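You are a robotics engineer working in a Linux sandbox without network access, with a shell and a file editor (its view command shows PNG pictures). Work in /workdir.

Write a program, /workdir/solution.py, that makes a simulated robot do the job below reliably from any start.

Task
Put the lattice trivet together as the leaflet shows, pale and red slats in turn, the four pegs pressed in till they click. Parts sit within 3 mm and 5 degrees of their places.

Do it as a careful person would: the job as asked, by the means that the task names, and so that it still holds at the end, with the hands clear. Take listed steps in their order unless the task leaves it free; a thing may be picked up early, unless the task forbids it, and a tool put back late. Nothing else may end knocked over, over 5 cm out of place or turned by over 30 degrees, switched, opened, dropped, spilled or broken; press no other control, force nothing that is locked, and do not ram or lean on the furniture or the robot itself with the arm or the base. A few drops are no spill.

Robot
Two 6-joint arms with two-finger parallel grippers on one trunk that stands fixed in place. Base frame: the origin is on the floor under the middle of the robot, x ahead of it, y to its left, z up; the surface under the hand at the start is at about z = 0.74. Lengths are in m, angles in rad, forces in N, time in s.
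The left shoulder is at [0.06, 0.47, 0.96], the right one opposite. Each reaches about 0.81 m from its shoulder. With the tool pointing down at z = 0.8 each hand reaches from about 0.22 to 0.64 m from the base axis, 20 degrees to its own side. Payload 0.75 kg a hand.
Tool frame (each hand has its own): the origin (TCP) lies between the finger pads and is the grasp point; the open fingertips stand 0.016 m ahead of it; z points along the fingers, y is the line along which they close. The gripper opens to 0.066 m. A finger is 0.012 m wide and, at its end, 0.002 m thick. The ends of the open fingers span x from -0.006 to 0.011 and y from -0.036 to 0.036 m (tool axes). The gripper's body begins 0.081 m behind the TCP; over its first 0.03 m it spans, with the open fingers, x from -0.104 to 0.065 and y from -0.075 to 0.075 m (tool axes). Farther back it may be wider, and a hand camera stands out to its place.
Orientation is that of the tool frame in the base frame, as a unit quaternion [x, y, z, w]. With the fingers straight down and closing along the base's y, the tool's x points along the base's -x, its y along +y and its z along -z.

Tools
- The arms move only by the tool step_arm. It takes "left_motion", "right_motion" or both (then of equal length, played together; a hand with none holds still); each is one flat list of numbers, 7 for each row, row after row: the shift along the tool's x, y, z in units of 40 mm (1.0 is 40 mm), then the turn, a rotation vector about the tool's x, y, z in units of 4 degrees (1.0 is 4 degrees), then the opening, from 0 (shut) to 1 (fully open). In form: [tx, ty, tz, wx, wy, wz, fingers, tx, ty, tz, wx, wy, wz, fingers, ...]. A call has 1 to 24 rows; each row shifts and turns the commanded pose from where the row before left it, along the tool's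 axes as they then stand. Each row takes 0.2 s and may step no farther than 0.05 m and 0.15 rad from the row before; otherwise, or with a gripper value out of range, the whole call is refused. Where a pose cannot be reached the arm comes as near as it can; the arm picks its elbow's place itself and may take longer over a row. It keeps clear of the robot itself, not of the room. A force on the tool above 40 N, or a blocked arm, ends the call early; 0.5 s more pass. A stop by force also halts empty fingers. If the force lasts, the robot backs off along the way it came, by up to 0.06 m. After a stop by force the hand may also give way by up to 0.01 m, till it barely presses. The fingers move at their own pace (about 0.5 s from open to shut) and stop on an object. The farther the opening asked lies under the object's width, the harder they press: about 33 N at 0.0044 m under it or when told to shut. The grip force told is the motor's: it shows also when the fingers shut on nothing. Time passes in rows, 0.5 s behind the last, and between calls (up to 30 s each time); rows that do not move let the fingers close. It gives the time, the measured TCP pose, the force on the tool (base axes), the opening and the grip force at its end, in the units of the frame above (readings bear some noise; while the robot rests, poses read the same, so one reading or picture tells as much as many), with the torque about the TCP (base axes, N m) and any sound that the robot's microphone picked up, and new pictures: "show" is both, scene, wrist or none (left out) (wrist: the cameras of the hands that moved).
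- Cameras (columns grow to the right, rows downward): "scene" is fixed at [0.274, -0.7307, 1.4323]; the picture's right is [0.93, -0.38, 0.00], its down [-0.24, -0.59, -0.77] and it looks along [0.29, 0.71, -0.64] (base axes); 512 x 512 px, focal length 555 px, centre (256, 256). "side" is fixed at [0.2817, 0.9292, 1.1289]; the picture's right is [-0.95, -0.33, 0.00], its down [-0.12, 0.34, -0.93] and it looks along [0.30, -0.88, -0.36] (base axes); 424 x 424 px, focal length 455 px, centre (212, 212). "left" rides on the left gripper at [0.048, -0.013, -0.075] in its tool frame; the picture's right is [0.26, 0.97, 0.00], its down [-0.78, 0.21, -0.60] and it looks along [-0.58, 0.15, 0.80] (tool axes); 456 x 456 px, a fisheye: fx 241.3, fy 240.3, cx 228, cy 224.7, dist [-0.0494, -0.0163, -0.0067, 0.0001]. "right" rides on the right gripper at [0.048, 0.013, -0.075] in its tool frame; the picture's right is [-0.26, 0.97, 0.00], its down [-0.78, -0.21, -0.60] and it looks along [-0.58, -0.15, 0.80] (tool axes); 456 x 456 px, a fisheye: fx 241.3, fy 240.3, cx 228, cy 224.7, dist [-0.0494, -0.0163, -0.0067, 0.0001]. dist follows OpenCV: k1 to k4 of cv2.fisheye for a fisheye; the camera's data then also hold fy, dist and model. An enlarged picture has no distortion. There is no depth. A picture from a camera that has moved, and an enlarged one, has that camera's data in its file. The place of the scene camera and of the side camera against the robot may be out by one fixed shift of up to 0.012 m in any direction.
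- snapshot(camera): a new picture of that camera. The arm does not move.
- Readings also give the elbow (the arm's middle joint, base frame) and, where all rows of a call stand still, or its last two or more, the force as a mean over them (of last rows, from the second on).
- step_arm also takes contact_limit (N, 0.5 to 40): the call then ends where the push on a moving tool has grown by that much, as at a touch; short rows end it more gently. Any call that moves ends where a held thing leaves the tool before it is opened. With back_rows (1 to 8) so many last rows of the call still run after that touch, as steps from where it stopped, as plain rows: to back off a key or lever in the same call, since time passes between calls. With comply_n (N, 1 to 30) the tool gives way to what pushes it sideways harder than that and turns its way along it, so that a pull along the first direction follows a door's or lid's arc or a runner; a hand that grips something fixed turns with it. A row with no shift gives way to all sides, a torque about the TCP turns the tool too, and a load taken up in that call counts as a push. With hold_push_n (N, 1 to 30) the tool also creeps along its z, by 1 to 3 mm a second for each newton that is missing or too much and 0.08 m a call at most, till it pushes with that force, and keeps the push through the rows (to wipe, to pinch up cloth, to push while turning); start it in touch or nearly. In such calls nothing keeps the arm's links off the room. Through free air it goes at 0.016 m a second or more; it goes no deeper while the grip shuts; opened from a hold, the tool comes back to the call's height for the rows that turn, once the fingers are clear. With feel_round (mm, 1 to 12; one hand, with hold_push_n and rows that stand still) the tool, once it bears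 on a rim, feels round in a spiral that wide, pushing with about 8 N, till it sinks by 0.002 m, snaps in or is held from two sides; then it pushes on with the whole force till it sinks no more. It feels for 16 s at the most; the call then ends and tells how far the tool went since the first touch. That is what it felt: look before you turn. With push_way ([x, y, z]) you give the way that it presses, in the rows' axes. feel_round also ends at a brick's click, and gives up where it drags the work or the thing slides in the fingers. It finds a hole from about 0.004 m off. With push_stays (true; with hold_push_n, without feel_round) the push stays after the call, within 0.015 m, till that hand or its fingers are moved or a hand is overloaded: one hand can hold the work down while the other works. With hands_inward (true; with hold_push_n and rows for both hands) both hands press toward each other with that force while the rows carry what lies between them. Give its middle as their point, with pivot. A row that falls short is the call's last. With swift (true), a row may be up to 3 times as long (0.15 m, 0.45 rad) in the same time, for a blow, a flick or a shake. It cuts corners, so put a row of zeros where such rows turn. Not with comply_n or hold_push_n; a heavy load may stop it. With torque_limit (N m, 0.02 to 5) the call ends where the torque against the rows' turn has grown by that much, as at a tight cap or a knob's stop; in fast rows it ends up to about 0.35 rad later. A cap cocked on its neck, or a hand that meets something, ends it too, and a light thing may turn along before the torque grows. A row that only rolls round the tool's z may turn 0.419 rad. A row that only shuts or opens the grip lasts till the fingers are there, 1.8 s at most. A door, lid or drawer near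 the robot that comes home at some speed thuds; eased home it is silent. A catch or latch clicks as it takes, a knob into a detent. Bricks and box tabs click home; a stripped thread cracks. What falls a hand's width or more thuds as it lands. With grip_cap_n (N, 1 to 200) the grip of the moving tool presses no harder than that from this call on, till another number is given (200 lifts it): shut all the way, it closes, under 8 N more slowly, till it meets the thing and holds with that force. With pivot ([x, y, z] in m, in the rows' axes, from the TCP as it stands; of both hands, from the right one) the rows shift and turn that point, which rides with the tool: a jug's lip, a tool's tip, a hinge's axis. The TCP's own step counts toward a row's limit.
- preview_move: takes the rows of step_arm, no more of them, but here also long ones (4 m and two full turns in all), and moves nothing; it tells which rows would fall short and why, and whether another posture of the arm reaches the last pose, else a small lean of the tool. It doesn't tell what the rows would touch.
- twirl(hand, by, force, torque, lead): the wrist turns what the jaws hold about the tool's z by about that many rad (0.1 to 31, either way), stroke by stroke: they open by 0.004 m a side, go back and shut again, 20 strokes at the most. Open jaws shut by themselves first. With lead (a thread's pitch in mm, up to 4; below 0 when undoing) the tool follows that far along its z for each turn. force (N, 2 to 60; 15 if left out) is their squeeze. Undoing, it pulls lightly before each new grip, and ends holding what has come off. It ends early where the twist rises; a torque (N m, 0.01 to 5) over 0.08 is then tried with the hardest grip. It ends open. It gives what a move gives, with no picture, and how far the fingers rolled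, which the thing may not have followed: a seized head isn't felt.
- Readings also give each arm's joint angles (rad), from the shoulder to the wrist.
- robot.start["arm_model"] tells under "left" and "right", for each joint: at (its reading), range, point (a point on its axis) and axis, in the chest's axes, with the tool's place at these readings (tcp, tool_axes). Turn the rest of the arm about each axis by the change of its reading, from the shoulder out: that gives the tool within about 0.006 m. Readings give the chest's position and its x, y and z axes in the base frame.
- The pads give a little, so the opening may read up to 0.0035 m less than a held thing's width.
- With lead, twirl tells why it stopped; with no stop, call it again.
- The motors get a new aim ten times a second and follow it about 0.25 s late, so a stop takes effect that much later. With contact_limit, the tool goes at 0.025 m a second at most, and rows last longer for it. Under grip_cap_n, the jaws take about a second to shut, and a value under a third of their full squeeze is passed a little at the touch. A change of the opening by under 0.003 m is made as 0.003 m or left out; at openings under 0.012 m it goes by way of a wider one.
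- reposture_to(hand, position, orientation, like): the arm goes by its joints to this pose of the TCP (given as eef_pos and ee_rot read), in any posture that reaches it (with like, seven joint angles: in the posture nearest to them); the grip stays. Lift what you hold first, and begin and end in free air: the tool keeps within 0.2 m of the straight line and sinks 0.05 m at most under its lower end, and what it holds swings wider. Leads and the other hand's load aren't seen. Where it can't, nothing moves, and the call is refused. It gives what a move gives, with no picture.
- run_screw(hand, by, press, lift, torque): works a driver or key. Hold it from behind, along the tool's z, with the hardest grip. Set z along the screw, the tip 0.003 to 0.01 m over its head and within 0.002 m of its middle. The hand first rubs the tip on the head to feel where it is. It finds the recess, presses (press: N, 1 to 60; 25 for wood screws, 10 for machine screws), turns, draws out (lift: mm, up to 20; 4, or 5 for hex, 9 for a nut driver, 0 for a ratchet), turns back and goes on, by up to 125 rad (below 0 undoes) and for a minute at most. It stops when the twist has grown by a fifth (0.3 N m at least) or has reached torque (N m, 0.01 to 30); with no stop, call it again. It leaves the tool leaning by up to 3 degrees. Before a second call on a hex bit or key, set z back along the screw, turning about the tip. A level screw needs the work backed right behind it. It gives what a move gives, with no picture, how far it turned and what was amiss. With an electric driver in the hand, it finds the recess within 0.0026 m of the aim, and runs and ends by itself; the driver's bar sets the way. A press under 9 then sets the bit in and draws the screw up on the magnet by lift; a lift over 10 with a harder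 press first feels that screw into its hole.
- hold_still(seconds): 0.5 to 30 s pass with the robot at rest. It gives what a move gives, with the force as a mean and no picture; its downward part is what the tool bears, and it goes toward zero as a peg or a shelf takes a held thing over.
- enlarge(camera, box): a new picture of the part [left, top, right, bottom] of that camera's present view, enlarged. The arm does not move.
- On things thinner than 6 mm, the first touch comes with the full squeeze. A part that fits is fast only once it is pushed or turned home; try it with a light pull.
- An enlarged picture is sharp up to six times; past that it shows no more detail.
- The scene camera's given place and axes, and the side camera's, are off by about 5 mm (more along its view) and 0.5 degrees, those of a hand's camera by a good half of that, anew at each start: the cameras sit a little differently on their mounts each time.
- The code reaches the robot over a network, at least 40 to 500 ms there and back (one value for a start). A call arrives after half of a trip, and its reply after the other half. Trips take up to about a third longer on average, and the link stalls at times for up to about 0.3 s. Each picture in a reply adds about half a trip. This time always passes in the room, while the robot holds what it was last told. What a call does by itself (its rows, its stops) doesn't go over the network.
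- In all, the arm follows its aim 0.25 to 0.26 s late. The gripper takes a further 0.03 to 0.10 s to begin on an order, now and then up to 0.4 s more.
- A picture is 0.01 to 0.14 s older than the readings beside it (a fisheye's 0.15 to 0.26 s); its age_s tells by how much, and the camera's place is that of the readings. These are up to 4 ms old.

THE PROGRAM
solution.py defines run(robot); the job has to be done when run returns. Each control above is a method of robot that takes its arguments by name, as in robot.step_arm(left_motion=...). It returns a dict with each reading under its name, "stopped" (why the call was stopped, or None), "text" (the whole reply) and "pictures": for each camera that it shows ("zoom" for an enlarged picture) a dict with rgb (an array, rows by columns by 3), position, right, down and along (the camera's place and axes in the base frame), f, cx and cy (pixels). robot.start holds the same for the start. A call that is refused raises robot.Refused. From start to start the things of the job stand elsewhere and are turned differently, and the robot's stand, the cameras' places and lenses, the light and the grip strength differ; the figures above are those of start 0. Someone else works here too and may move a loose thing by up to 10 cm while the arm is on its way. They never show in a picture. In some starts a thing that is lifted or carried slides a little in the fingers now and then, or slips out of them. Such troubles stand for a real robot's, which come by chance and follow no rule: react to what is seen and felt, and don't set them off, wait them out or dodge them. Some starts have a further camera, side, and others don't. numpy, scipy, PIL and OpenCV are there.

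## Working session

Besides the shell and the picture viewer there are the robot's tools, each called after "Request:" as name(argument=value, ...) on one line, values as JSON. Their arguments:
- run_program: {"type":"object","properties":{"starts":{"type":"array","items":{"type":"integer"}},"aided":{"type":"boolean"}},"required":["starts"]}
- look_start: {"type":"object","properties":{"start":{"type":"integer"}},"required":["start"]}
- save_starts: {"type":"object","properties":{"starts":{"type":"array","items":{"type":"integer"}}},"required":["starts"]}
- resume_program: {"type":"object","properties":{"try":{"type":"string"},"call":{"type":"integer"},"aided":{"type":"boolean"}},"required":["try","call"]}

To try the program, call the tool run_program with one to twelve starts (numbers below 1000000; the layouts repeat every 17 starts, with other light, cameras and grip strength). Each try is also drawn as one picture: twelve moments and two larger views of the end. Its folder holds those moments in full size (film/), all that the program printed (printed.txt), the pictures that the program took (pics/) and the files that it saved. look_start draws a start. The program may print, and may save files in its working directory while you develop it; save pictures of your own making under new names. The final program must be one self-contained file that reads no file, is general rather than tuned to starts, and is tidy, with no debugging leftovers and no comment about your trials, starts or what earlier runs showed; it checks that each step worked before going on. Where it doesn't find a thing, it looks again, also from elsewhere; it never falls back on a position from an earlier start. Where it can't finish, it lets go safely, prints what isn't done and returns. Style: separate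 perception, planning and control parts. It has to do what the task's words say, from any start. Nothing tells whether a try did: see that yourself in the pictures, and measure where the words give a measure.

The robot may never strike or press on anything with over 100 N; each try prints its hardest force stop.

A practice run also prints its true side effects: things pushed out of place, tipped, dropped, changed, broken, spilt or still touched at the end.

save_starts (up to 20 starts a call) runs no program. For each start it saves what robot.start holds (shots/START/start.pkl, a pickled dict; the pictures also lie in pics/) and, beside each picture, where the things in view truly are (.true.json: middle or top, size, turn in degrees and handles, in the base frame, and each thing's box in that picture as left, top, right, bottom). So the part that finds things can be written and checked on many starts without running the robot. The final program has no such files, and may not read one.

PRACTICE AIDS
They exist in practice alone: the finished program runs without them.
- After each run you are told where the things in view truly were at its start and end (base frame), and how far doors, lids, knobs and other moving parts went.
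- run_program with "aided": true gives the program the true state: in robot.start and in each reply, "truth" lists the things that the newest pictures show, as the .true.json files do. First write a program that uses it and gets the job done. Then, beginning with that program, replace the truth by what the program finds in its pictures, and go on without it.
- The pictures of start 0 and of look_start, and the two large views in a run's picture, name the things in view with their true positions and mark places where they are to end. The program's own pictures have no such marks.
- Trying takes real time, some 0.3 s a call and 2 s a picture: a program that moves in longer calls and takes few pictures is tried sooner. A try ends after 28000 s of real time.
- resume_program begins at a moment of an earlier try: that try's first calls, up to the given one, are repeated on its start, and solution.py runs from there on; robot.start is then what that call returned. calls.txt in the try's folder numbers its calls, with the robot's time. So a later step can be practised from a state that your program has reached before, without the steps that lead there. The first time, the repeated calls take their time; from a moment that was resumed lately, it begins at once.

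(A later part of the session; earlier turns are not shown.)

```bash
cd /workdir; cat src/p4_plan.py
```

```text
# =============================================================================
# Planning: clearance, routes and views
# =============================================================================

EASY_STRETCH, FULL_STRETCH = 0.555, 0.594
DOWN = spin(Y, np.pi)


@functools.lru_cache(None)
def hand_at(millimetres):
    return Hand(millimetres * MM)


def hand_for(gap):
    return hand_at(round(gap / MM))


def clearance(points, things, margins=0.0, enough=0.02, floor=TABLE):
    """How far each set of points stays from the table and the things, up to enough."""
    flat = points.reshape(-1, 3)
    gaps = flat[:, 2] - floor
    extents = [thing.extent + np.array([[-1], [1]]) * (enough + np.max(margins)) for thing in things]
    low = np.flatnonzero(flat[:, 2] < max((extent[1, 2] for extent in extents), default=0))
    x, y, z = np.ascontiguousarray(flat[low].T)
    for thing, ((x0, y0, _), (x1, y1, z1)) in zip(things, extents):
        near = low[(z < z1) & (x > x0) & (x < x1) & (y > y0) & (y < y1)]
        local = apply(inverse(thing.pose), flat[near])
        for box in thing.shape.boxes if len(near) else ():
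            gaps[near] = np.minimum(gaps[near], box_distance(local, box))
    return np.minimum((gaps.reshape(points.shape[:-1]) - margins).min(-1), enough)


def hand_clearance(tools, gap, things, **options):
    hand = hand_for(gap)
    return clearance(apply(tools, hand.points), things, hand.margins, **options)


def strain(arm, tools):
    """How hard it is for the arm to take up tool poses; infinite where it can't."""
    costs = np.full(tools.shape[:-2], np.inf)
    able = arm.kinematics.reaches(tools, FULL_STRETCH)
    joints = arm.kinematics.joints(tools[able])
    room = np.minimum(joints - JOINT_LOW, JOINT_HIGH - joints).min(-1)
    stretch = (arm.kinematics.stretch(tools[able]) - EASY_STRETCH) / (FULL_STRETCH - EASY_STRETCH)
    costs[able] = 2 * np.maximum(stretch, 0) ** 2 + 4 * np.maximum(0.25 - room, 0) + 0.1 * np.abs(joints[:, 3])
    return costs


def plan_route(arm, goal, things):
    """Joint postures that lead to a goal with the hand and its load clear of the things."""
    start, best = arm.joints, (-np.inf, None)
    for lift in (0, 0.1, 0.2, 0.35, 0.5):
        raised = np.array([0, -lift, 0, 0, 0, 0])
        path = np.array([start, start + raised, goal + raised, goal])
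        tools = arm.kinematics.tool(np.vstack([np.linspace(a, b, n) for a, b, n in zip(path, path[1:], (5, 40, 5))]))
        room = hand_clearance(tools, arm.gap, things)
        if arm.load:
            room = np.minimum(room, clearance(apply(tools @ arm.load.pose, arm.load.shape.points), things))
        spare = (room - min(0.018, room[0] - MM, room[-1] - MM)).min()
        best = max(best, (spare, path[1:] if lift else path[-1:]), key=lambda option: option[0])
        if spare >= 0:
            break
    if best[0] < -0.01:
        raise Trouble("no free way for the arm")
    return best[1]


def plan_view(arm, points, things, distance, side=Z):
    """Joints from which the hand camera sees the points, as nearly as it can from one side."""
    centre = points.mean(0)
    yaw, lean, heading, aim = combinations(np.arange(18) * 20, (0, 15, 30, 45), np.arange(8) * 45, (5, 20, 35))
    turns = spin(Z, heading * DEG) @ spin(Y, lean * DEG) @ spin(Z, yaw * DEG) @ DOWN
    tools = shift(centre) @ turns @ shift(-arm.mount[:3, 3] - distance * turn(np.outer(-aim * DEG, Y)) @ Z)
    costs = strain(arm, tools)
    tools, costs = tools[costs < 2], costs[costs < 2]
    cameras, joints = tools @ arm.mount, arm.kinematics.joints(tools)
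    free = arm.lens.open_pixels(arm.mount, FULL_OPENING, 6).astype(np.uint8)
    if len(tools):
        hidden = 1 - sample(free, arm.lens.project(apply(inverse(cameras), points)), cv2.INTER_NEAREST).mean(1)
        askew = np.arccos(np.clip(unit(cameras[:, :3, 3] - centre) @ side, -1, 1))
        costs = 0.3 * costs + 4 * hidden + askew + 0.03 * np.abs(joints - arm.joints).sum(1)
    for batch in np.array_split(np.argsort(costs), 10):
        clear = batch[hand_clearance(tools[batch], FULL_OPENING, things) >= 0.02]
        if len(clear):
            return joints[clear[0]]
    return None


def rest_posture(arm):
    sign = arm.kinematics.sign
    return arm.kinematics.joints(flat_pose(0.34, -sign * 0.54, 1.0, -sign * 0.25) @ DOWN)


# =============================================================================
# Planning: grasps
# =============================================================================

class Grasps:
    """Tool poses in a shape's frame, the widths between the pads, and how poor each grasp is."""

    def __init__(self, poses, widths, costs):
        self.poses, self.widths, self.costs = poses, np.broadcast_to(widths, costs.shape), costs


def pinch(lean, behind):
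    """The tool pointing down at a lean, with the origin this far behind its fingertips."""
    return spin(Y, lean) @ DOWN @ shift(np.multiply.outer(behind, Z) - FINGERTIP)


def pinch_top(offset, top, depth, lean):
    """The tool leaning along x, with its lowest corner this deep under the top."""
    height = top - depth + 0.006 * np.cos(lean) + FINGERTIP_HALF_WIDTH * np.abs(np.sin(lean))
    return flat_pose(offset, 0, height, 0) @ pinch(lean, 0.006)


@functools.lru_cache(None)
def grasps_of(shape):
    if shape is PEG:
        lean, behind, on_shaft = combinations(np.arange(-180, 180, 6) * DEG, np.array([3, 5, 7]) * MM, (0, 1))
        poses = flat_pose(0, 0, -0.020 * on_shaft, 0) @ pinch(lean, behind)
        sound = (on_shaft == 0) | (np.abs(lean) > 55 * DEG)
        costs = 150 * (0.007 - behind) + 0.3 * on_shaft
        return Grasps(poses[sound], np.where(on_shaft, 0.008, 0.018)[sound], costs[sound])
    face, lean, offset = combinations(np.arange(2 if shape is END_BAR else 4), np.arange(-48, 49, 6) * DEG, shape.teeth)
    height, width = shape.size[2 - face % 2], shape.size[1 + face % 2]
    poses = spin(X, face * np.pi / 2) @ pinch_top(offset, height / 2, np.minimum(height - 0.0025, 0.013), lean)
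    return Grasps(poses, width, 1.2 * lean ** 2 + 5 * (offset / shape.size[0]) ** 2)


def grasp_costs(arm, tools, widths, things, play):
    """The cost of tool poses at which the fingers stand this far open on each side."""
    costs = np.where(tools[..., 2, 2] < -0.45, strain(arm, tools), np.inf)
    for width in np.unique(widths):
        able = np.isfinite(costs) & (widths == width)
        room = hand_clearance(tools[able], width + 2 * play, things, enough=0.005)
        costs[able] += np.where(room > 0.001, 100 * (0.005 - room), np.inf)
    return costs


# =============================================================================
# Planning: from where a part lies to its place
# =============================================================================

PICK_PLAY, RELEASE_PLAY, HANDOVER_PLAY = 0.003, 0.002, 0.006
HANDOVER_COST = 2.5
MEETING_SPOT = np.array([0.36, 0, 0.89])


def release_place(scene, step):
    """Where the hand lets go of a step's part: pegs are pressed the last of their way."""
    shape, place = STEPS[step]
    return scene.frame.pose @ shift(0.007 * Z * (shape is PEG)) @ place


def fitting_options(arm, scene, steps, poses, widths):
    """For each step and way round: the part's pose, and the cost of each grasp there."""
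    places = np.array([release_place(scene, step) @ STEPS[step][0].symmetries for step in steps])
    return places, grasp_costs(arm, places[:, :, None] @ poses, widths, scene.things(), RELEASE_PLAY)


def fitting_costs(arms, scene, steps):
    """For each arm, the cost of fitting the part of one of these steps with each grasp."""
    grasps = grasps_of(STEPS[steps[0]][0])
    return {arm: fitting_options(arm, scene, steps, grasps.poses, grasps.widths)[1].min((0, 1)) for arm in arms}


def plan_fitting(arm, scene, steps):
    """The cost, the step and the pose for the part in the hand."""
    places, costs = fitting_options(arm, scene, steps, inverse(arm.load.pose)[None], arm.gap)
    best = np.unravel_index(np.argmin(costs), costs.shape)[:2]
    return costs.min(), steps[best[0]], places[best]


# How a part is worked into its seat: its pitch, and stages of offsets in mm along it, across it and up.
SLAT_ENTRY = (0, [[(0, 0, 20), (0, 0, 17), (1, 1, 15), (-1, -1, 13), (1, -1, 11), (-1, 1, 9)],
                  [(1, 1, 7), (-1, -1, 5), (1, -1, 3.5), (0, 0, 2)]])
ENTRIES = {
    RUNNER: (2.2 * DEG, [[(2.5, 0, 29), (2.5, 0, 25), (2.5, 1.5, 23.5), (2.5, -1.5, 21.5), (2.5, 0, 20), (-3, 0, 18),
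                          (-3, 0, 15)], [(-3, 1.5, 13.5), (-3, -1.5, 11.5), (-1, 0, 10)]]),
    PALE_SLAT: SLAT_ENTRY,
    RED_SLAT: SLAT_ENTRY,
    END_BAR: (0, [[(0, 0, 4), (0, 0, 2)]]),
    PEG: (0, [[(0, 0, 21), (0, 0, 18), (1, 0, 17), (0, 1, 16), (-1, 0, 15), (0, -1, 14), (0, 0, 12)],
              [(0, 0, 7), (1, 0, 5.5), (0, 1, 4.5), (-1, 0, 3.5), (0, -1, 2.5), (0, 0, 1.5)]]),
}


def plan_entry(arm, place, upright, sway):
    """Stages of tool poses that work the load into a place; upright is that place with its z up."""
    pitch, stages = ENTRIES[arm.load.shape]
    basis = upright @ spin(Z, np.pi * ((inverse(upright) @ shift(arm.kinematics.shoulder))[0, 3] > 0))
    tool = spin(Y, -pitch) @ inverse(basis) @ place @ inverse(arm.load.pose)
    return [basis @ shift(np.multiply(stage, [sway, sway, 1]) * MM) @ tool for stage in stages + [[(0, 0, 0)]]]


def meeting_tools(arm):
    """Poses in which an arm can hold a part out to the other one."""
    heading, lean, roll = combinations(np.arange(-60, 61, 20), np.arange(15, 91, 15), np.arange(18) * 20)
    turns = spin(Z, (heading + 90 * arm.kinematics.sign) * DEG) @ spin(Y, -lean * DEG) @ DOWN @ spin(Z, roll * DEG)
    tools = np.vstack([shift(MEETING_SPOT + rise * Z) @ turns for rise in (-0.03, 0.04)])
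    costs = strain(arm, tools) + 3 * (tools[:, 2, 3] - MEETING_SPOT[2])
    return tools[costs < 0.6], costs[costs < 0.6]


def plan_handover(giver, taker, load, width, scene, onward, twice=True):
    """The cost from here on, the giver's pose, and the taker's grasp and its width."""
    shape, grasps = load.shape, grasps_of(load.shape)
    takes = (shape.symmetries[::1 + (shape is PEG), None] @ grasps.poses).reshape(-1, 4, 4)
    kinds = np.arange(len(takes)) % len(grasps.poses)
    later = np.minimum(onward[taker], onward[giver].min() + HANDOVER_COST if twice else np.inf)
    costs = (grasps.costs + later)[kinds]
    costs[(load.pose @ takes)[:, 2, 2] > 0.3] = np.inf
    for gap in np.unique(grasps.widths):
        able = np.isfinite(costs) & (grasps.widths[kinds] == gap)
        room = hand_clearance(load.pose @ takes[able], gap + 2 * HANDOVER_PLAY, [Thing(hand_for(width + 0.01), pose())],
                              enough=0.012, floor=-np.inf)
        costs[able] += np.where(room > 0.003, 60 * (0.012 - room), np.inf)
    best = np.argsort(costs)[:min(150, np.isfinite(costs).sum())]
    gives, efforts = meeting_tools(giver)
    things = scene.things()
    clear = np.minimum(hand_clearance(gives, width, things), clearance(apply(gives @ load.pose, shape.points), things))
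    gives, efforts = gives[clear > 0.018], efforts[clear > 0.018]
    tools = (gives @ load.pose)[:, None] @ takes[best]
    facing = taker.kinematics.sign * tools[..., 1, 2] > 0.25
    totals = np.where(facing, costs[best] + efforts[:, None], np.inf)
    totals[facing] += np.maximum(strain(taker, tools[facing]), strain(taker, tools[facing] @ shift(-0.06 * Z)))
    for _ in range(min(8, totals.size)):
        give, take = np.unravel_index(np.argmin(totals), totals.shape)
        cost, kind = totals[give, take], kinds[best[take]]
        if not np.isfinite(cost):
            break
        if hand_clearance(tools[give, take][None], FULL_OPENING, things)[0] < 0.015:
            totals[give, take] = np.inf
            continue
        if later[kind] < onward[taker][kind]:
            held = Thing(shape, inverse(takes[best[take]]))
            cost += plan_handover(taker, giver, held, grasps.widths[kind], scene, onward, False)[0] - later[kind]
        if np.isfinite(cost):
            return cost + HANDOVER_COST, gives[give], takes[best[take]], grasps.widths[kind]
        totals[:, kinds[best] == kind] = np.inf
    return np.inf, None, None, None


def plan_pick(arms, scene, steps):
    """The arm, the loose part, the grasp and its width that lead best to one of these steps."""
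    shape = STEPS[steps[0]][0]
    grasps, onward = grasps_of(shape), fitting_costs(arms, scene, steps)
    rolls = np.array([0] if shape is PEG else [0, -8, 8, -16, 16, -24, 24]) * DEG
    poses = (spin(X, rolls)[:, None] @ shape.symmetries).reshape(-1, 1, 4, 4) @ grasps.poses
    options = []
    for arm, part in itertools.product(arms, [part for part in scene.loose if part.shape is shape]):
        tools = part.pose @ poses
        costs = grasp_costs(arm, tools, grasps.widths, scene.things(without=part), PICK_PLAY) + grasps.costs
        costs += np.repeat(12 * np.abs(rolls), len(shape.symmetries))[:, None] + 4 * tools[..., 2, 1] ** 2
        ways, costs = costs.argmin(0), costs.min(0)
        for kind in np.flatnonzero(np.isfinite(costs)):
            choice = (arm, part, poses[ways[kind], kind], grasps.widths[kind])
            options.append((costs[kind], onward[arm][kind], kind, choice))
    best = min([(cost + later, choice) for cost, later, _, choice in options], key=lambda o: o[0], default=(np.inf,))
    tried = set()
    for cost, _, kind, (arm, part, grasp, width) in sorted(options, key=lambda option: option[0]):
        family = (arm, width, tuple(np.round(grasps.poses[kind, :3, 2] * 1.5)), round(grasps.poses[kind, 0, 3] / 0.03))
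        if cost + HANDOVER_COST < best[0] - 0.3 and family not in tried and len(tried) < 8:
            tried.add(family)
            load, taker = Thing(shape, inverse(grasps.poses[kind])), arms[arm is arms[0]]
            cost += plan_handover(arm, taker, load, width, scene, onward)[0]
            best = min(best, (cost, (arm, part, grasp, width)), key=lambda option: option[0])
    if not np.isfinite(best[0]):
        raise Trouble(f"no way to bring a {shape.name} to its place")
    return best[1]


# =============================================================================
# Planning: dragging the frame into both arms' reach
# =============================================================================
# Places on the table are complex numbers here, headings complex numbers of length one.

STROKE_STEP, STROKE_COST = 0.012, 0.6
FRICTION_RADIUS = 0.13
WALL_GRIPS = np.array([complex(x, y) for x in np.linspace(-0.1, 0.1, 7) for y in (-0.080, 0.080)])


def as_complex(points):
    return points[..., 0] + 1j * points[..., 1]


def lean_strain(arm, spots, axes, leans):
    """A quick guess of the cost to work at spots with the hand leaning along axes."""
    home = as_complex(arm.kinematics.shoulder) - spots
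    along = np.abs(home if axes is None else (home * axes.conj()).real)
    costs = []
    for lean in np.array(leans) * DEG:
        back, drop = HAND * np.sin(lean), HAND * (1 - np.cos(lean))
        stretch = np.sqrt(np.abs(home) ** 2 - 2 * back * along + back ** 2 + drop ** 2)
        over = np.maximum(stretch - EASY_STRETCH, 0) / (FULL_STRETCH - EASY_STRETCH)
        costs.append(2 * over * np.minimum(over, 1) + 1.2 * lean ** 2)
    return np.min(costs, 0)


def awkwardness(arms, spots, headings, steps):
    """How hard these steps are with the frame at these spots and headings."""
    total = 0
    for shape, place in steps:
        axes, leans = (None, (0, 25, 42)) if shape is PEG else (headings * as_complex(place[:3, 0]), (6, 20, 34))
        costs = [lean_strain(arm, spots + headings * as_complex(place[:3, 3]), axes, leans) for arm in arms]
        by_hand = {"runner": (0, 1.5), "end bar": (0, 0), "peg": (0, 0)}.get(shape.name, (1.5, 0))
        total = total + np.minimum(costs[0] + by_hand[0], costs[1] + by_hand[1])
    return total


def room_map(table, things):
    """How far each cell of the map lies from the things and the table's edge."""
    free = table.astype(np.uint8)
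    for thing in things:
        cells = (thing.points[:, 1::-1] - MAP_CORNER[::-1]) / MAP_CELL
        cv2.fillConvexPoly(free, cv2.convexHull(np.round(cells).astype(np.int32)), 0)
    return cv2.distanceTransform(free, cv2.DIST_L2, 5) * MAP_CELL


def room_at(room, spots):
    cells = (spots - complex(*MAP_CORNER)) / MAP_CELL + (0.5 + 0.5j)
    return room[np.clip(cells.real.astype(int), 0, MAP_SHAPE[0] - 1), np.clip(cells.imag.astype(int), 0, MAP_SHAPE[1] - 1)]


def strokes_from(arms, spot, heading, room):
    """Every straight pull at the frame's wall that is free: its grip, its way and its effort."""
    outline = np.unique(as_complex(box_points(FRAME.bounds, 0.02)))
    outline = outline[(np.abs(outline.real) > 0.144) | (np.abs(outline.imag) > 0.084)]
    least = min(0.008, room_at(room, spot + heading * outline).min())
    grips, pulls = combinations(WALL_GRIPS, STROKE_STEP * np.exp(1j * np.arange(24) * 15 * DEG))
    headings = np.full((len(grips), 1), heading)
    for _ in range(16):
        swing = ((headings[:, -1] * grips).conj() * pulls).imag / (FRICTION_RADIUS ** 2 + np.abs(grips) ** 2)
        headings = np.c_[headings, headings[:, -1] * np.exp(1j * swing)]
    hands = (spot + heading * grips)[:, None] + np.outer(pulls, np.arange(17))
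    spots = hands - headings * grips[:, None]
    efforts = np.min([np.maximum.accumulate(lean_strain(arm, hands, headings, (0, 15, 30)), 1) for arm in arms], 0)
    gaps = room_at(room, spots[..., None] + headings[..., None] * outline).min(-1)
    free = np.logical_and.accumulate((gaps >= least) & (efforts < 1.6), 1)
    stroke, length = np.nonzero(free[:, 2:])
    length += 2
    efforts = 0.3 * efforts[stroke, length] + 40 * np.maximum(0.02 - gaps[stroke, length], 0) ** 1.2
    ways = [(grips[i], spots[i, :n + 1], headings[i, :n + 1]) for i, n in zip(stroke, length)]
    return ways, spots[stroke, length], headings[stroke, length], efforts


def plan_drags(arms, place, steps, room):
    """Series of up to three strokes with what they cost, best first; one is to leave the frame be."""
    spot, heading = as_complex(place[:3, 3]), as_complex(place[:3, 0])
    plans = [(awkwardness(arms, np.array([spot]), np.array([heading]), steps)[0], [])]
    beam = [(0, [], spot, heading)]
    for _ in range(3):
        grown = {}
        for spent, strokes, spot, heading in beam:
            ways, spots, headings, efforts = strokes_from(arms, spot, heading, room)
            costs = spent + STROKE_COST + efforts + awkwardness(arms, spots, headings, steps)
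            for i in np.argsort(costs)[:400]:
                cell = (np.round(spots[i] / 0.02), round(np.angle(headings[i] ** 2) / (16 * DEG)))
                if costs[i] < grown.get(cell, [np.inf])[0]:
                    grown[cell] = (costs[i], spent + STROKE_COST + efforts[i], strokes + [ways[i]], spots[i], headings[i])
        best = sorted(grown.values(), key=lambda entry: entry[0])[:24]
        plans += [(entry[0], entry[2]) for entry in best]
        beam = [entry[1:] for entry in best]
    return sorted(plans, key=lambda plan: plan[0])


def stroke_places(stroke):
    _, spots, headings = stroke
    return flat_pose(spots.real, spots.imag, TABLE + FRAME_HEIGHT, np.angle(headings))


def plan_stroke(arms, stroke, scene):
    """The arm and its tool poses for a stroke, or None."""
    places, grip = stroke_places(stroke), stroke[0]
    flips, leans = combinations((0, np.pi), np.arange(-36, 37, 6) * DEG)
    grasps = flat_pose(grip.real, grip.imag, 0, flips) @ pinch_top(0, 0, 0.015, leans)
    tools = places @ grasps[:, None]
    options = []
    for arm in arms:
        costs = grasp_costs(arm, tools, 0.010, scene.things(without=scene.frame, fitted=False), 0.003).max(1)
        costs += grasp_costs(arm, tools[:, 0], 0.010, scene.things(), 0.003) + leans ** 2
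        costs[np.ptp(arm.kinematics.joints(tools), axis=1).max(1) > 2.5] = np.inf
        options.append((costs.min(), arm, tools[np.argmin(costs)]))
    cost, arm, tools = min(options, key=lambda option: option[0])
    return (arm, tools) if np.isfinite(cost) else None
```

```bash
cd /workdir; cat src/p5_arm.py src/p6_skills.py
```

```text
# =============================================================================
# Control: one arm
# =============================================================================

FAST, SLOW = 0.04, 0.002


class Link:
    """The robot, and the readings that it gave last."""

    def __init__(self, robot):
        self.robot, self.reply = robot, robot.start

    def call(self, control, **arguments):
        try:
            self.reply = {**self.reply, **getattr(self.robot, control)(**arguments)}
        except self.robot.Refused as refusal:
            raise Trouble(f"{control} was refused: {refusal}") from None
        return self.reply


class Arm:
    """Moves one arm to true poses, making up for its joints' offsets, sag and friction."""

    FRICTION = np.array([2.4, 5.8, 6.3, 2.2, 2.9, 2.8]) * 1e-3
    SLACK = np.array([0.5, 1.5, 1.5, 1.5, 2.0, 1.5]) * 1e-3
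    ROW_SHIFT, ROW_TURN, MOST_ROWS = 0.04, 4 * DEG, 24

    def __init__(self, link, side):
        self.link, self.side = link, side
        self.nominal = self.kinematics = Kinematics(side)
        self.lens = Lens(link.reply["pictures"][side])
        self.mount = inverse(self.read_tool) @ camera_pose(link.reply["pictures"][side])
        self.command = self.joints
        self.ways, self.trim = np.zeros((2, 6))
        self.opening = 1.0
        self.load = None

    def reading(self, name):
        return np.array(self.link.reply[f"{self.side}_{name}"])

    @property
    def read_tool(self):
        return pose(Rotation.from_quat(self.reading("ee_rot")).as_matrix(), self.reading("eef_pos"))

    @property
    def joints(self):
        return self.nominal.joints(self.read_tool)

    @property
    def tool(self):
        return self.kinematics.tool(self.joints)

    @property
    def gap(self):
        return float(self.reading("finger_gap"))

    @property
    def force(self):
        return self.reading("wrist_force")

    @property
    def held(self):
        """The load in the base frame."""
        return Thing(self.load.shape, self.tool @ self.load.pose)

    def picture(self, calibrated=True):
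        return Picture(self, self.link.call("snapshot", camera=self.side)["pictures"][self.side], calibrated)

    def lead(self, joints):
        """How far the command has to be ahead of joints that move in their present ways."""
        load = self.kinematics.shoulder_load(joints)
        sag = np.array([0, 0.002 + 0.0032 * load, 0.0055, 0, 0, 0])
        return self.ways * (self.FRICTION + [0, 0.002 * load, 0, 0, 0, 0]) - sag + self.trim

    def reposture(self, command):
        """Goes by the joints to a posture in free air; this also makes the command known."""
        goal = self.nominal.tool(command)
        self.link.call("reposture_to", hand=self.side, position=goal[:3, 3].tolist(),
                       orientation=Rotation.from_matrix(goal[:3, :3]).as_quat().tolist(),
                       like=np.insert(command, 2, 0).tolist())
        self.command, self.trim = command, np.zeros(6)

    def lose_track(self):
        """Takes the command to lie where the arm has come to rest."""
        self.ways, self.trim = np.zeros((2, 6))
        self.command = self.joints + self.lead(self.joints)

    def send(self, commands, still=1, **options):
        """Plays joint commands as rows; tells whether they ran to their end."""
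        poses = self.nominal.tool(np.array([self.command] + list(commands) + list(commands[-1:]) * still))
        steps = twist_of(inverse(poses[:-1]) @ poses[1:])
        rows = np.c_[steps[:, 3:] / self.ROW_SHIFT, steps[:, :3] / self.ROW_TURN, np.full(len(steps), self.opening)]
        self.command = commands[-1]
        for batch in np.array_split(rows, -(-len(rows) // self.MOST_ROWS)):
            if self.link.call("step_arm", **{self.side + "_motion": batch.ravel().tolist()}, **options)["stopped"]:
                self.lose_track()
                return False
        return True

    def rows_between(self, start, end, pace):
        """Joint commands from start to end that move the tool by at most pace each."""
        tools = self.nominal.tool(np.linspace(start, end, 9))
        steps = twist_of(inverse(tools[:-1]) @ tools[1:])
        count = 8 * max(norm(steps[:, 3:]).max() / pace, norm(steps[:, :3]).max() / min(0.135, 6 * pace))
        return list(np.linspace(start, end, int(count) + 2)[1:])

    def follow(self, path, pace=FAST, **options):
        """Moves through true joint postures."""
        joints, commands = self.joints, [self.command]
        for goal in path:
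            moving = np.abs(goal - joints) > np.where((goal - joints) * self.ways > 0, 0, self.SLACK)
            self.ways = np.where(moving, np.sign(goal - joints), self.ways)
            commands += self.rows_between(commands[-1], joints + self.lead(joints), max(pace, 2 * SLOW))[:-1]
            joints = np.where(moving, goal, joints)
            commands += self.rows_between(commands[-1], joints + self.lead(joints), pace)
        return self.send(commands[1:], **options)

    def line(self, goal, pace=FAST / 2, **options):
        """Moves the tool straight to a pose."""
        step = twist_of(inverse(self.tool) @ goal)
        count = int(max(norm(step[3:]) / 0.015, norm(step[:3]) / 0.1)) + 1
        tools = between(self.tool, goal, np.arange(1, count + 1) / count)
        return self.follow(self.kinematics.joints(tools), pace, **options)

    def ease(self, goal, **options):
        """Moves slowly through free air to a pose, and learns from how far it misses."""
        done = self.line(goal, SLOW, **options)
        self.trim += 0.6 * done * np.clip(self.kinematics.joints(goal) - self.joints, -0.02, 0.02)
        return done

    def slide(self, offsets, pace=SLOW, **options):
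        """Shifts the command through these offsets in the base frame, without turning it."""
        commands = [self.command]
        for target in self.kinematics.joints(shift(offsets) @ self.kinematics.tool(self.command)):
            commands += self.rows_between(commands[-1], target, pace)
        return self.send(commands[1:], **options)

    def grip(self, gap, **options):
        """Opens or shuts the fingers towards a gap."""
        self.opening = float(np.clip(gap / FULL_OPENING, 0, 1))
        self.send([self.command], **options)


# =============================================================================
# Control: the hands' skills
# =============================================================================

HOVER = 0.045
TOUCH = 14


class Hands:
    """What the two arms can do; each skill checks its outcome and updates the scene."""

    def __init__(self, robot):
        self.link, self.scene = Link(robot), Scene()
        self.arms = [Arm(self.link, side) for side in ("left", "right")]

    def other(self, arm):
        return self.arms[arm is self.arms[0]]

    def obstacles(self, arm):
        other = self.other(arm)
        return self.scene.things() + [Thing(hand_for(other.gap), other.tool)] + ([other.held] if other.load else [])

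    def travel(self, arm, joints):
        if not arm.follow(plan_route(arm, joints, self.obstacles(arm)), pace=0.03 if arm.load else 0.045):
            raise Trouble(f"the {arm.side} arm was stopped on its way: {self.link.reply['stopped']}")

    def rest(self, arm):
        if np.abs(arm.joints - rest_posture(arm)).max() > 0.1:
            self.travel(arm, rest_posture(arm))

    def hover(self, arm, tool):
        """Takes the tool to a pose in free air, with the other arm out of the way."""
        self.rest(self.other(arm))
        self.travel(arm, arm.kinematics.joints(tool))
        arm.reposture(arm.command - arm.trim)

    def view(self, arm, points, distance, side=Z, calibrated=True):
        """A picture of the points, or None where the arm can't take one."""
        joints = plan_view(arm, points, self.scene.things(), distance, side)
        if joints is None:
            return None
        self.hover(arm, arm.kinematics.tool(joints))
        return arm.picture(calibrated)

    def close_on(self, arm, tool, width, things):
        """Goes in along the fingers, as far open as there is room for, and grips."""
        plays = [play for play in (0.009, 0.007, 0.005, 0.004)
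                 if hand_clearance(tool[None], width + 2 * play, things, floor=-np.inf)[0] > 0.002]
        arm.opening = (width + 2 * max(plays, default=PICK_PLAY)) / FULL_OPENING
        arm.line(tool @ shift(-0.030 * Z))
        arm.ease(tool @ shift(-0.018 * Z))
        arm.line(tool, SLOW, contact_limit=TOUCH)
        note('close_on', twist_of(inverse(tool) @ arm.tool) * 1000, self.link.reply['stopped'])
        if norm(arm.tool[:3, 3] - tool[:3, 3]) < 0.005:
            arm.grip(0)
            note('gap', arm.gap)
            if width - 0.0045 < arm.gap < width + 0.005:
                return
        self.let_go(arm, width)
        raise Trouble("the fingers missed their hold")

    def let_go(self, arm, width):
        """Opens a little, draws back along the fingers, and opens fully."""
        arm.load = None
        arm.grip(width + 2 * RELEASE_PLAY + 0.002)
        arm.line(arm.tool @ shift(-0.025 * Z))
        arm.opening = 1.0
        arm.line(shift(0.015 * Z) @ arm.tool @ shift(-0.025 * Z), still=2)

    def pick(self, arm, part, grasp, width):
        self.hover(arm, shift(0.015 * Z) @ part.pose @ grasp @ shift(-HOVER * Z))
        things = self.scene.things(without=part)
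        picture = arm.picture()
        seen = fit_resting([picture], part, 20, things)
        note('pick', part.shape.name, seen.score, seen.seen, twist_of(inverse(part.pose) @ seen.pose) * 1000, picture=picture, things=[seen])
        if seen.score < 0.45:
            raise Trouble(f"the {part.shape.name} is not where it was")
        part.pose = seen.pose
        self.close_on(arm, part.pose @ grasp, width, things)
        self.scene.loose.remove(part)
        arm.load = Thing(part.shape, inverse(grasp))
        arm.line(shift(0.05 * Z) @ arm.tool)
        self.check_load(arm)

    def check_load(self, arm):
        """Measures how the part sits in the fingers."""
        picture = arm.picture()
        seen = fit_held(picture, arm.held)
        note('load', seen.match, seen.seen, twist_of(inverse(arm.tool) @ seen.pose @ inverse(arm.load.pose)) * 1000, arm.gap, picture=picture, things=[seen])
        if arm.gap < 0.003:
            raise Trouble(f"the {arm.load.shape.name} has left the hand")
        if seen.match > 0.4:
            arm.load.pose = inverse(arm.tool) @ seen.pose
        return picture

    def check_frame(self, picture):
        """Measures the frame's place anew."""
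        scene, arm = self.scene, picture.arm
        seen = track_trivet(picture, scene.frame.pose, scene.fitted, [arm.held] if arm.load else [])
        note('frame', seen.match, seen.seen, twist_of(inverse(scene.frame.pose) @ seen.pose) * 1000, picture=picture, things=[seen])
        scene.frame.pose = seen.pose

    def hand_over(self, giver, steps):
        """Passes the load to the other hand."""
        taker, shape = self.other(giver), giver.load.shape
        onward = fitting_costs(self.arms, self.scene, steps)
        cost, give, take, width = plan_handover(giver, taker, giver.load, giver.gap, self.scene, onward)
        note('handover', cost, width)
        if give is None:
            raise Trouble(f"no way to hand the {shape.name} over")
        self.hover(giver, give)
        self.check_load(giver)
        taker.opening = 1.0
        self.travel(taker, taker.kinematics.joints(giver.held.pose @ take @ shift(-0.06 * Z)))
        taker.reposture(taker.command - taker.trim)
        picture, hand = taker.picture(), Thing(hand_for(giver.gap), giver.tool)
        seen = fit_edges([picture], giver.held, 12, (0.02,) * 3 + (0.003,) * 3, [hand])
        note('offer', seen.score, seen.match, seen.seen, twist_of(inverse(giver.held.pose) @ seen.pose) * 1000, picture=picture, things=[seen])
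        self.close_on(taker, seen.pose @ take, width, [hand])
        taker.load = Thing(shape, inverse(take))
        self.let_go(giver, giver.gap)
        self.rest(giver)
        self.check_load(taker)
        return taker

    def enter(self, arm, stages):
        """Works the load down through these stages; tells whether the hand got to the last."""
        arm.ease(shift(0.007 * Z) @ stages[0][0])
        arm.ease(stages[0][0])
        note('entry', twist_of(inverse(stages[0][0]) @ arm.tool) * 1000, arm.force)
        for stage in stages:
            options = {"contact_limit": 8} if stage is stages[-1] else {}
            arm.follow(arm.kinematics.joints(stage), SLOW, **options)
            note('stage', (arm.tool - stage[-1])[:3, 3] * 1000, arm.force)
            if arm.tool[2, 3] - stage[-1, 2, 3] > 0.0045:
                return False
        return True

    def fit(self, arm, steps):
        """Sets the load into the place of one of these steps."""
        scene, shape = self.scene, arm.load.shape
        for attempt in range(4):
            cost, step, place = plan_fitting(arm, scene, steps)
            note('fit', shape.name, step, cost, arm.side)
            place, upright = inverse(scene.frame.pose) @ place, inverse(scene.frame.pose) @ release_place(scene, step)
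            aside = -0.04 * np.sign(place[0, 3]) * X * (shape is END_BAR)
            self.hover(arm, scene.frame.pose @ shift(HOVER * Z + aside) @ place @ inverse(arm.load.pose))
            self.check_frame(self.check_load(arm))
            stages = plan_entry(arm, scene.frame.pose @ place, scene.frame.pose @ upright, 1 + 0.5 * attempt)
            if shape is END_BAR:
                arm.line(shift(0.02 * Z) @ stages[0][0])
            down = self.enter(arm, stages)
            self.check_load(arm)
            misfit = (arm.held.points - apply(scene.frame.pose @ place, shape.points))[:, 2]
            note('down', down, misfit.min() * 1000, misfit.max() * 1000)
            if down and misfit.max() < 0.007:
                break
            arm.line(shift(0.03 * Z) @ arm.tool)
        else:
            raise Trouble(f"the {shape.name} does not go into its place")
        width = arm.gap
        if shape is RUNNER:
            arm.grip(0.016)
            arm.follow(arm.kinematics.joints(arm.tool @ shift(np.outer([4, -4, 0], Y) * MM)), SLOW)
        self.let_go(arm, width)
        scene.fitted[step] = Thing(*STEPS[step])
        return step

    def drag(self, arm, tools):
        self.hover(arm, shift(0.015 * Z) @ tools[0] @ shift(-HOVER * Z))
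        before = self.scene.frame.pose
        self.check_frame(arm.picture())
        tools = self.scene.frame.pose @ inverse(before) @ tools
        self.close_on(arm, tools[0], 0.010, self.scene.things(without=self.scene.frame))
        grasp = inverse(self.scene.frame.pose) @ arm.tool
        arm.follow(arm.kinematics.joints(tools[1:]), pace=0.012)
        note('drag', twist_of(inverse(tools[-1]) @ arm.tool) * 1000, arm.force, self.link.reply['stopped'])
        self.scene.frame.pose = arm.tool @ inverse(grasp)
        self.let_go(arm, 0.016)
```

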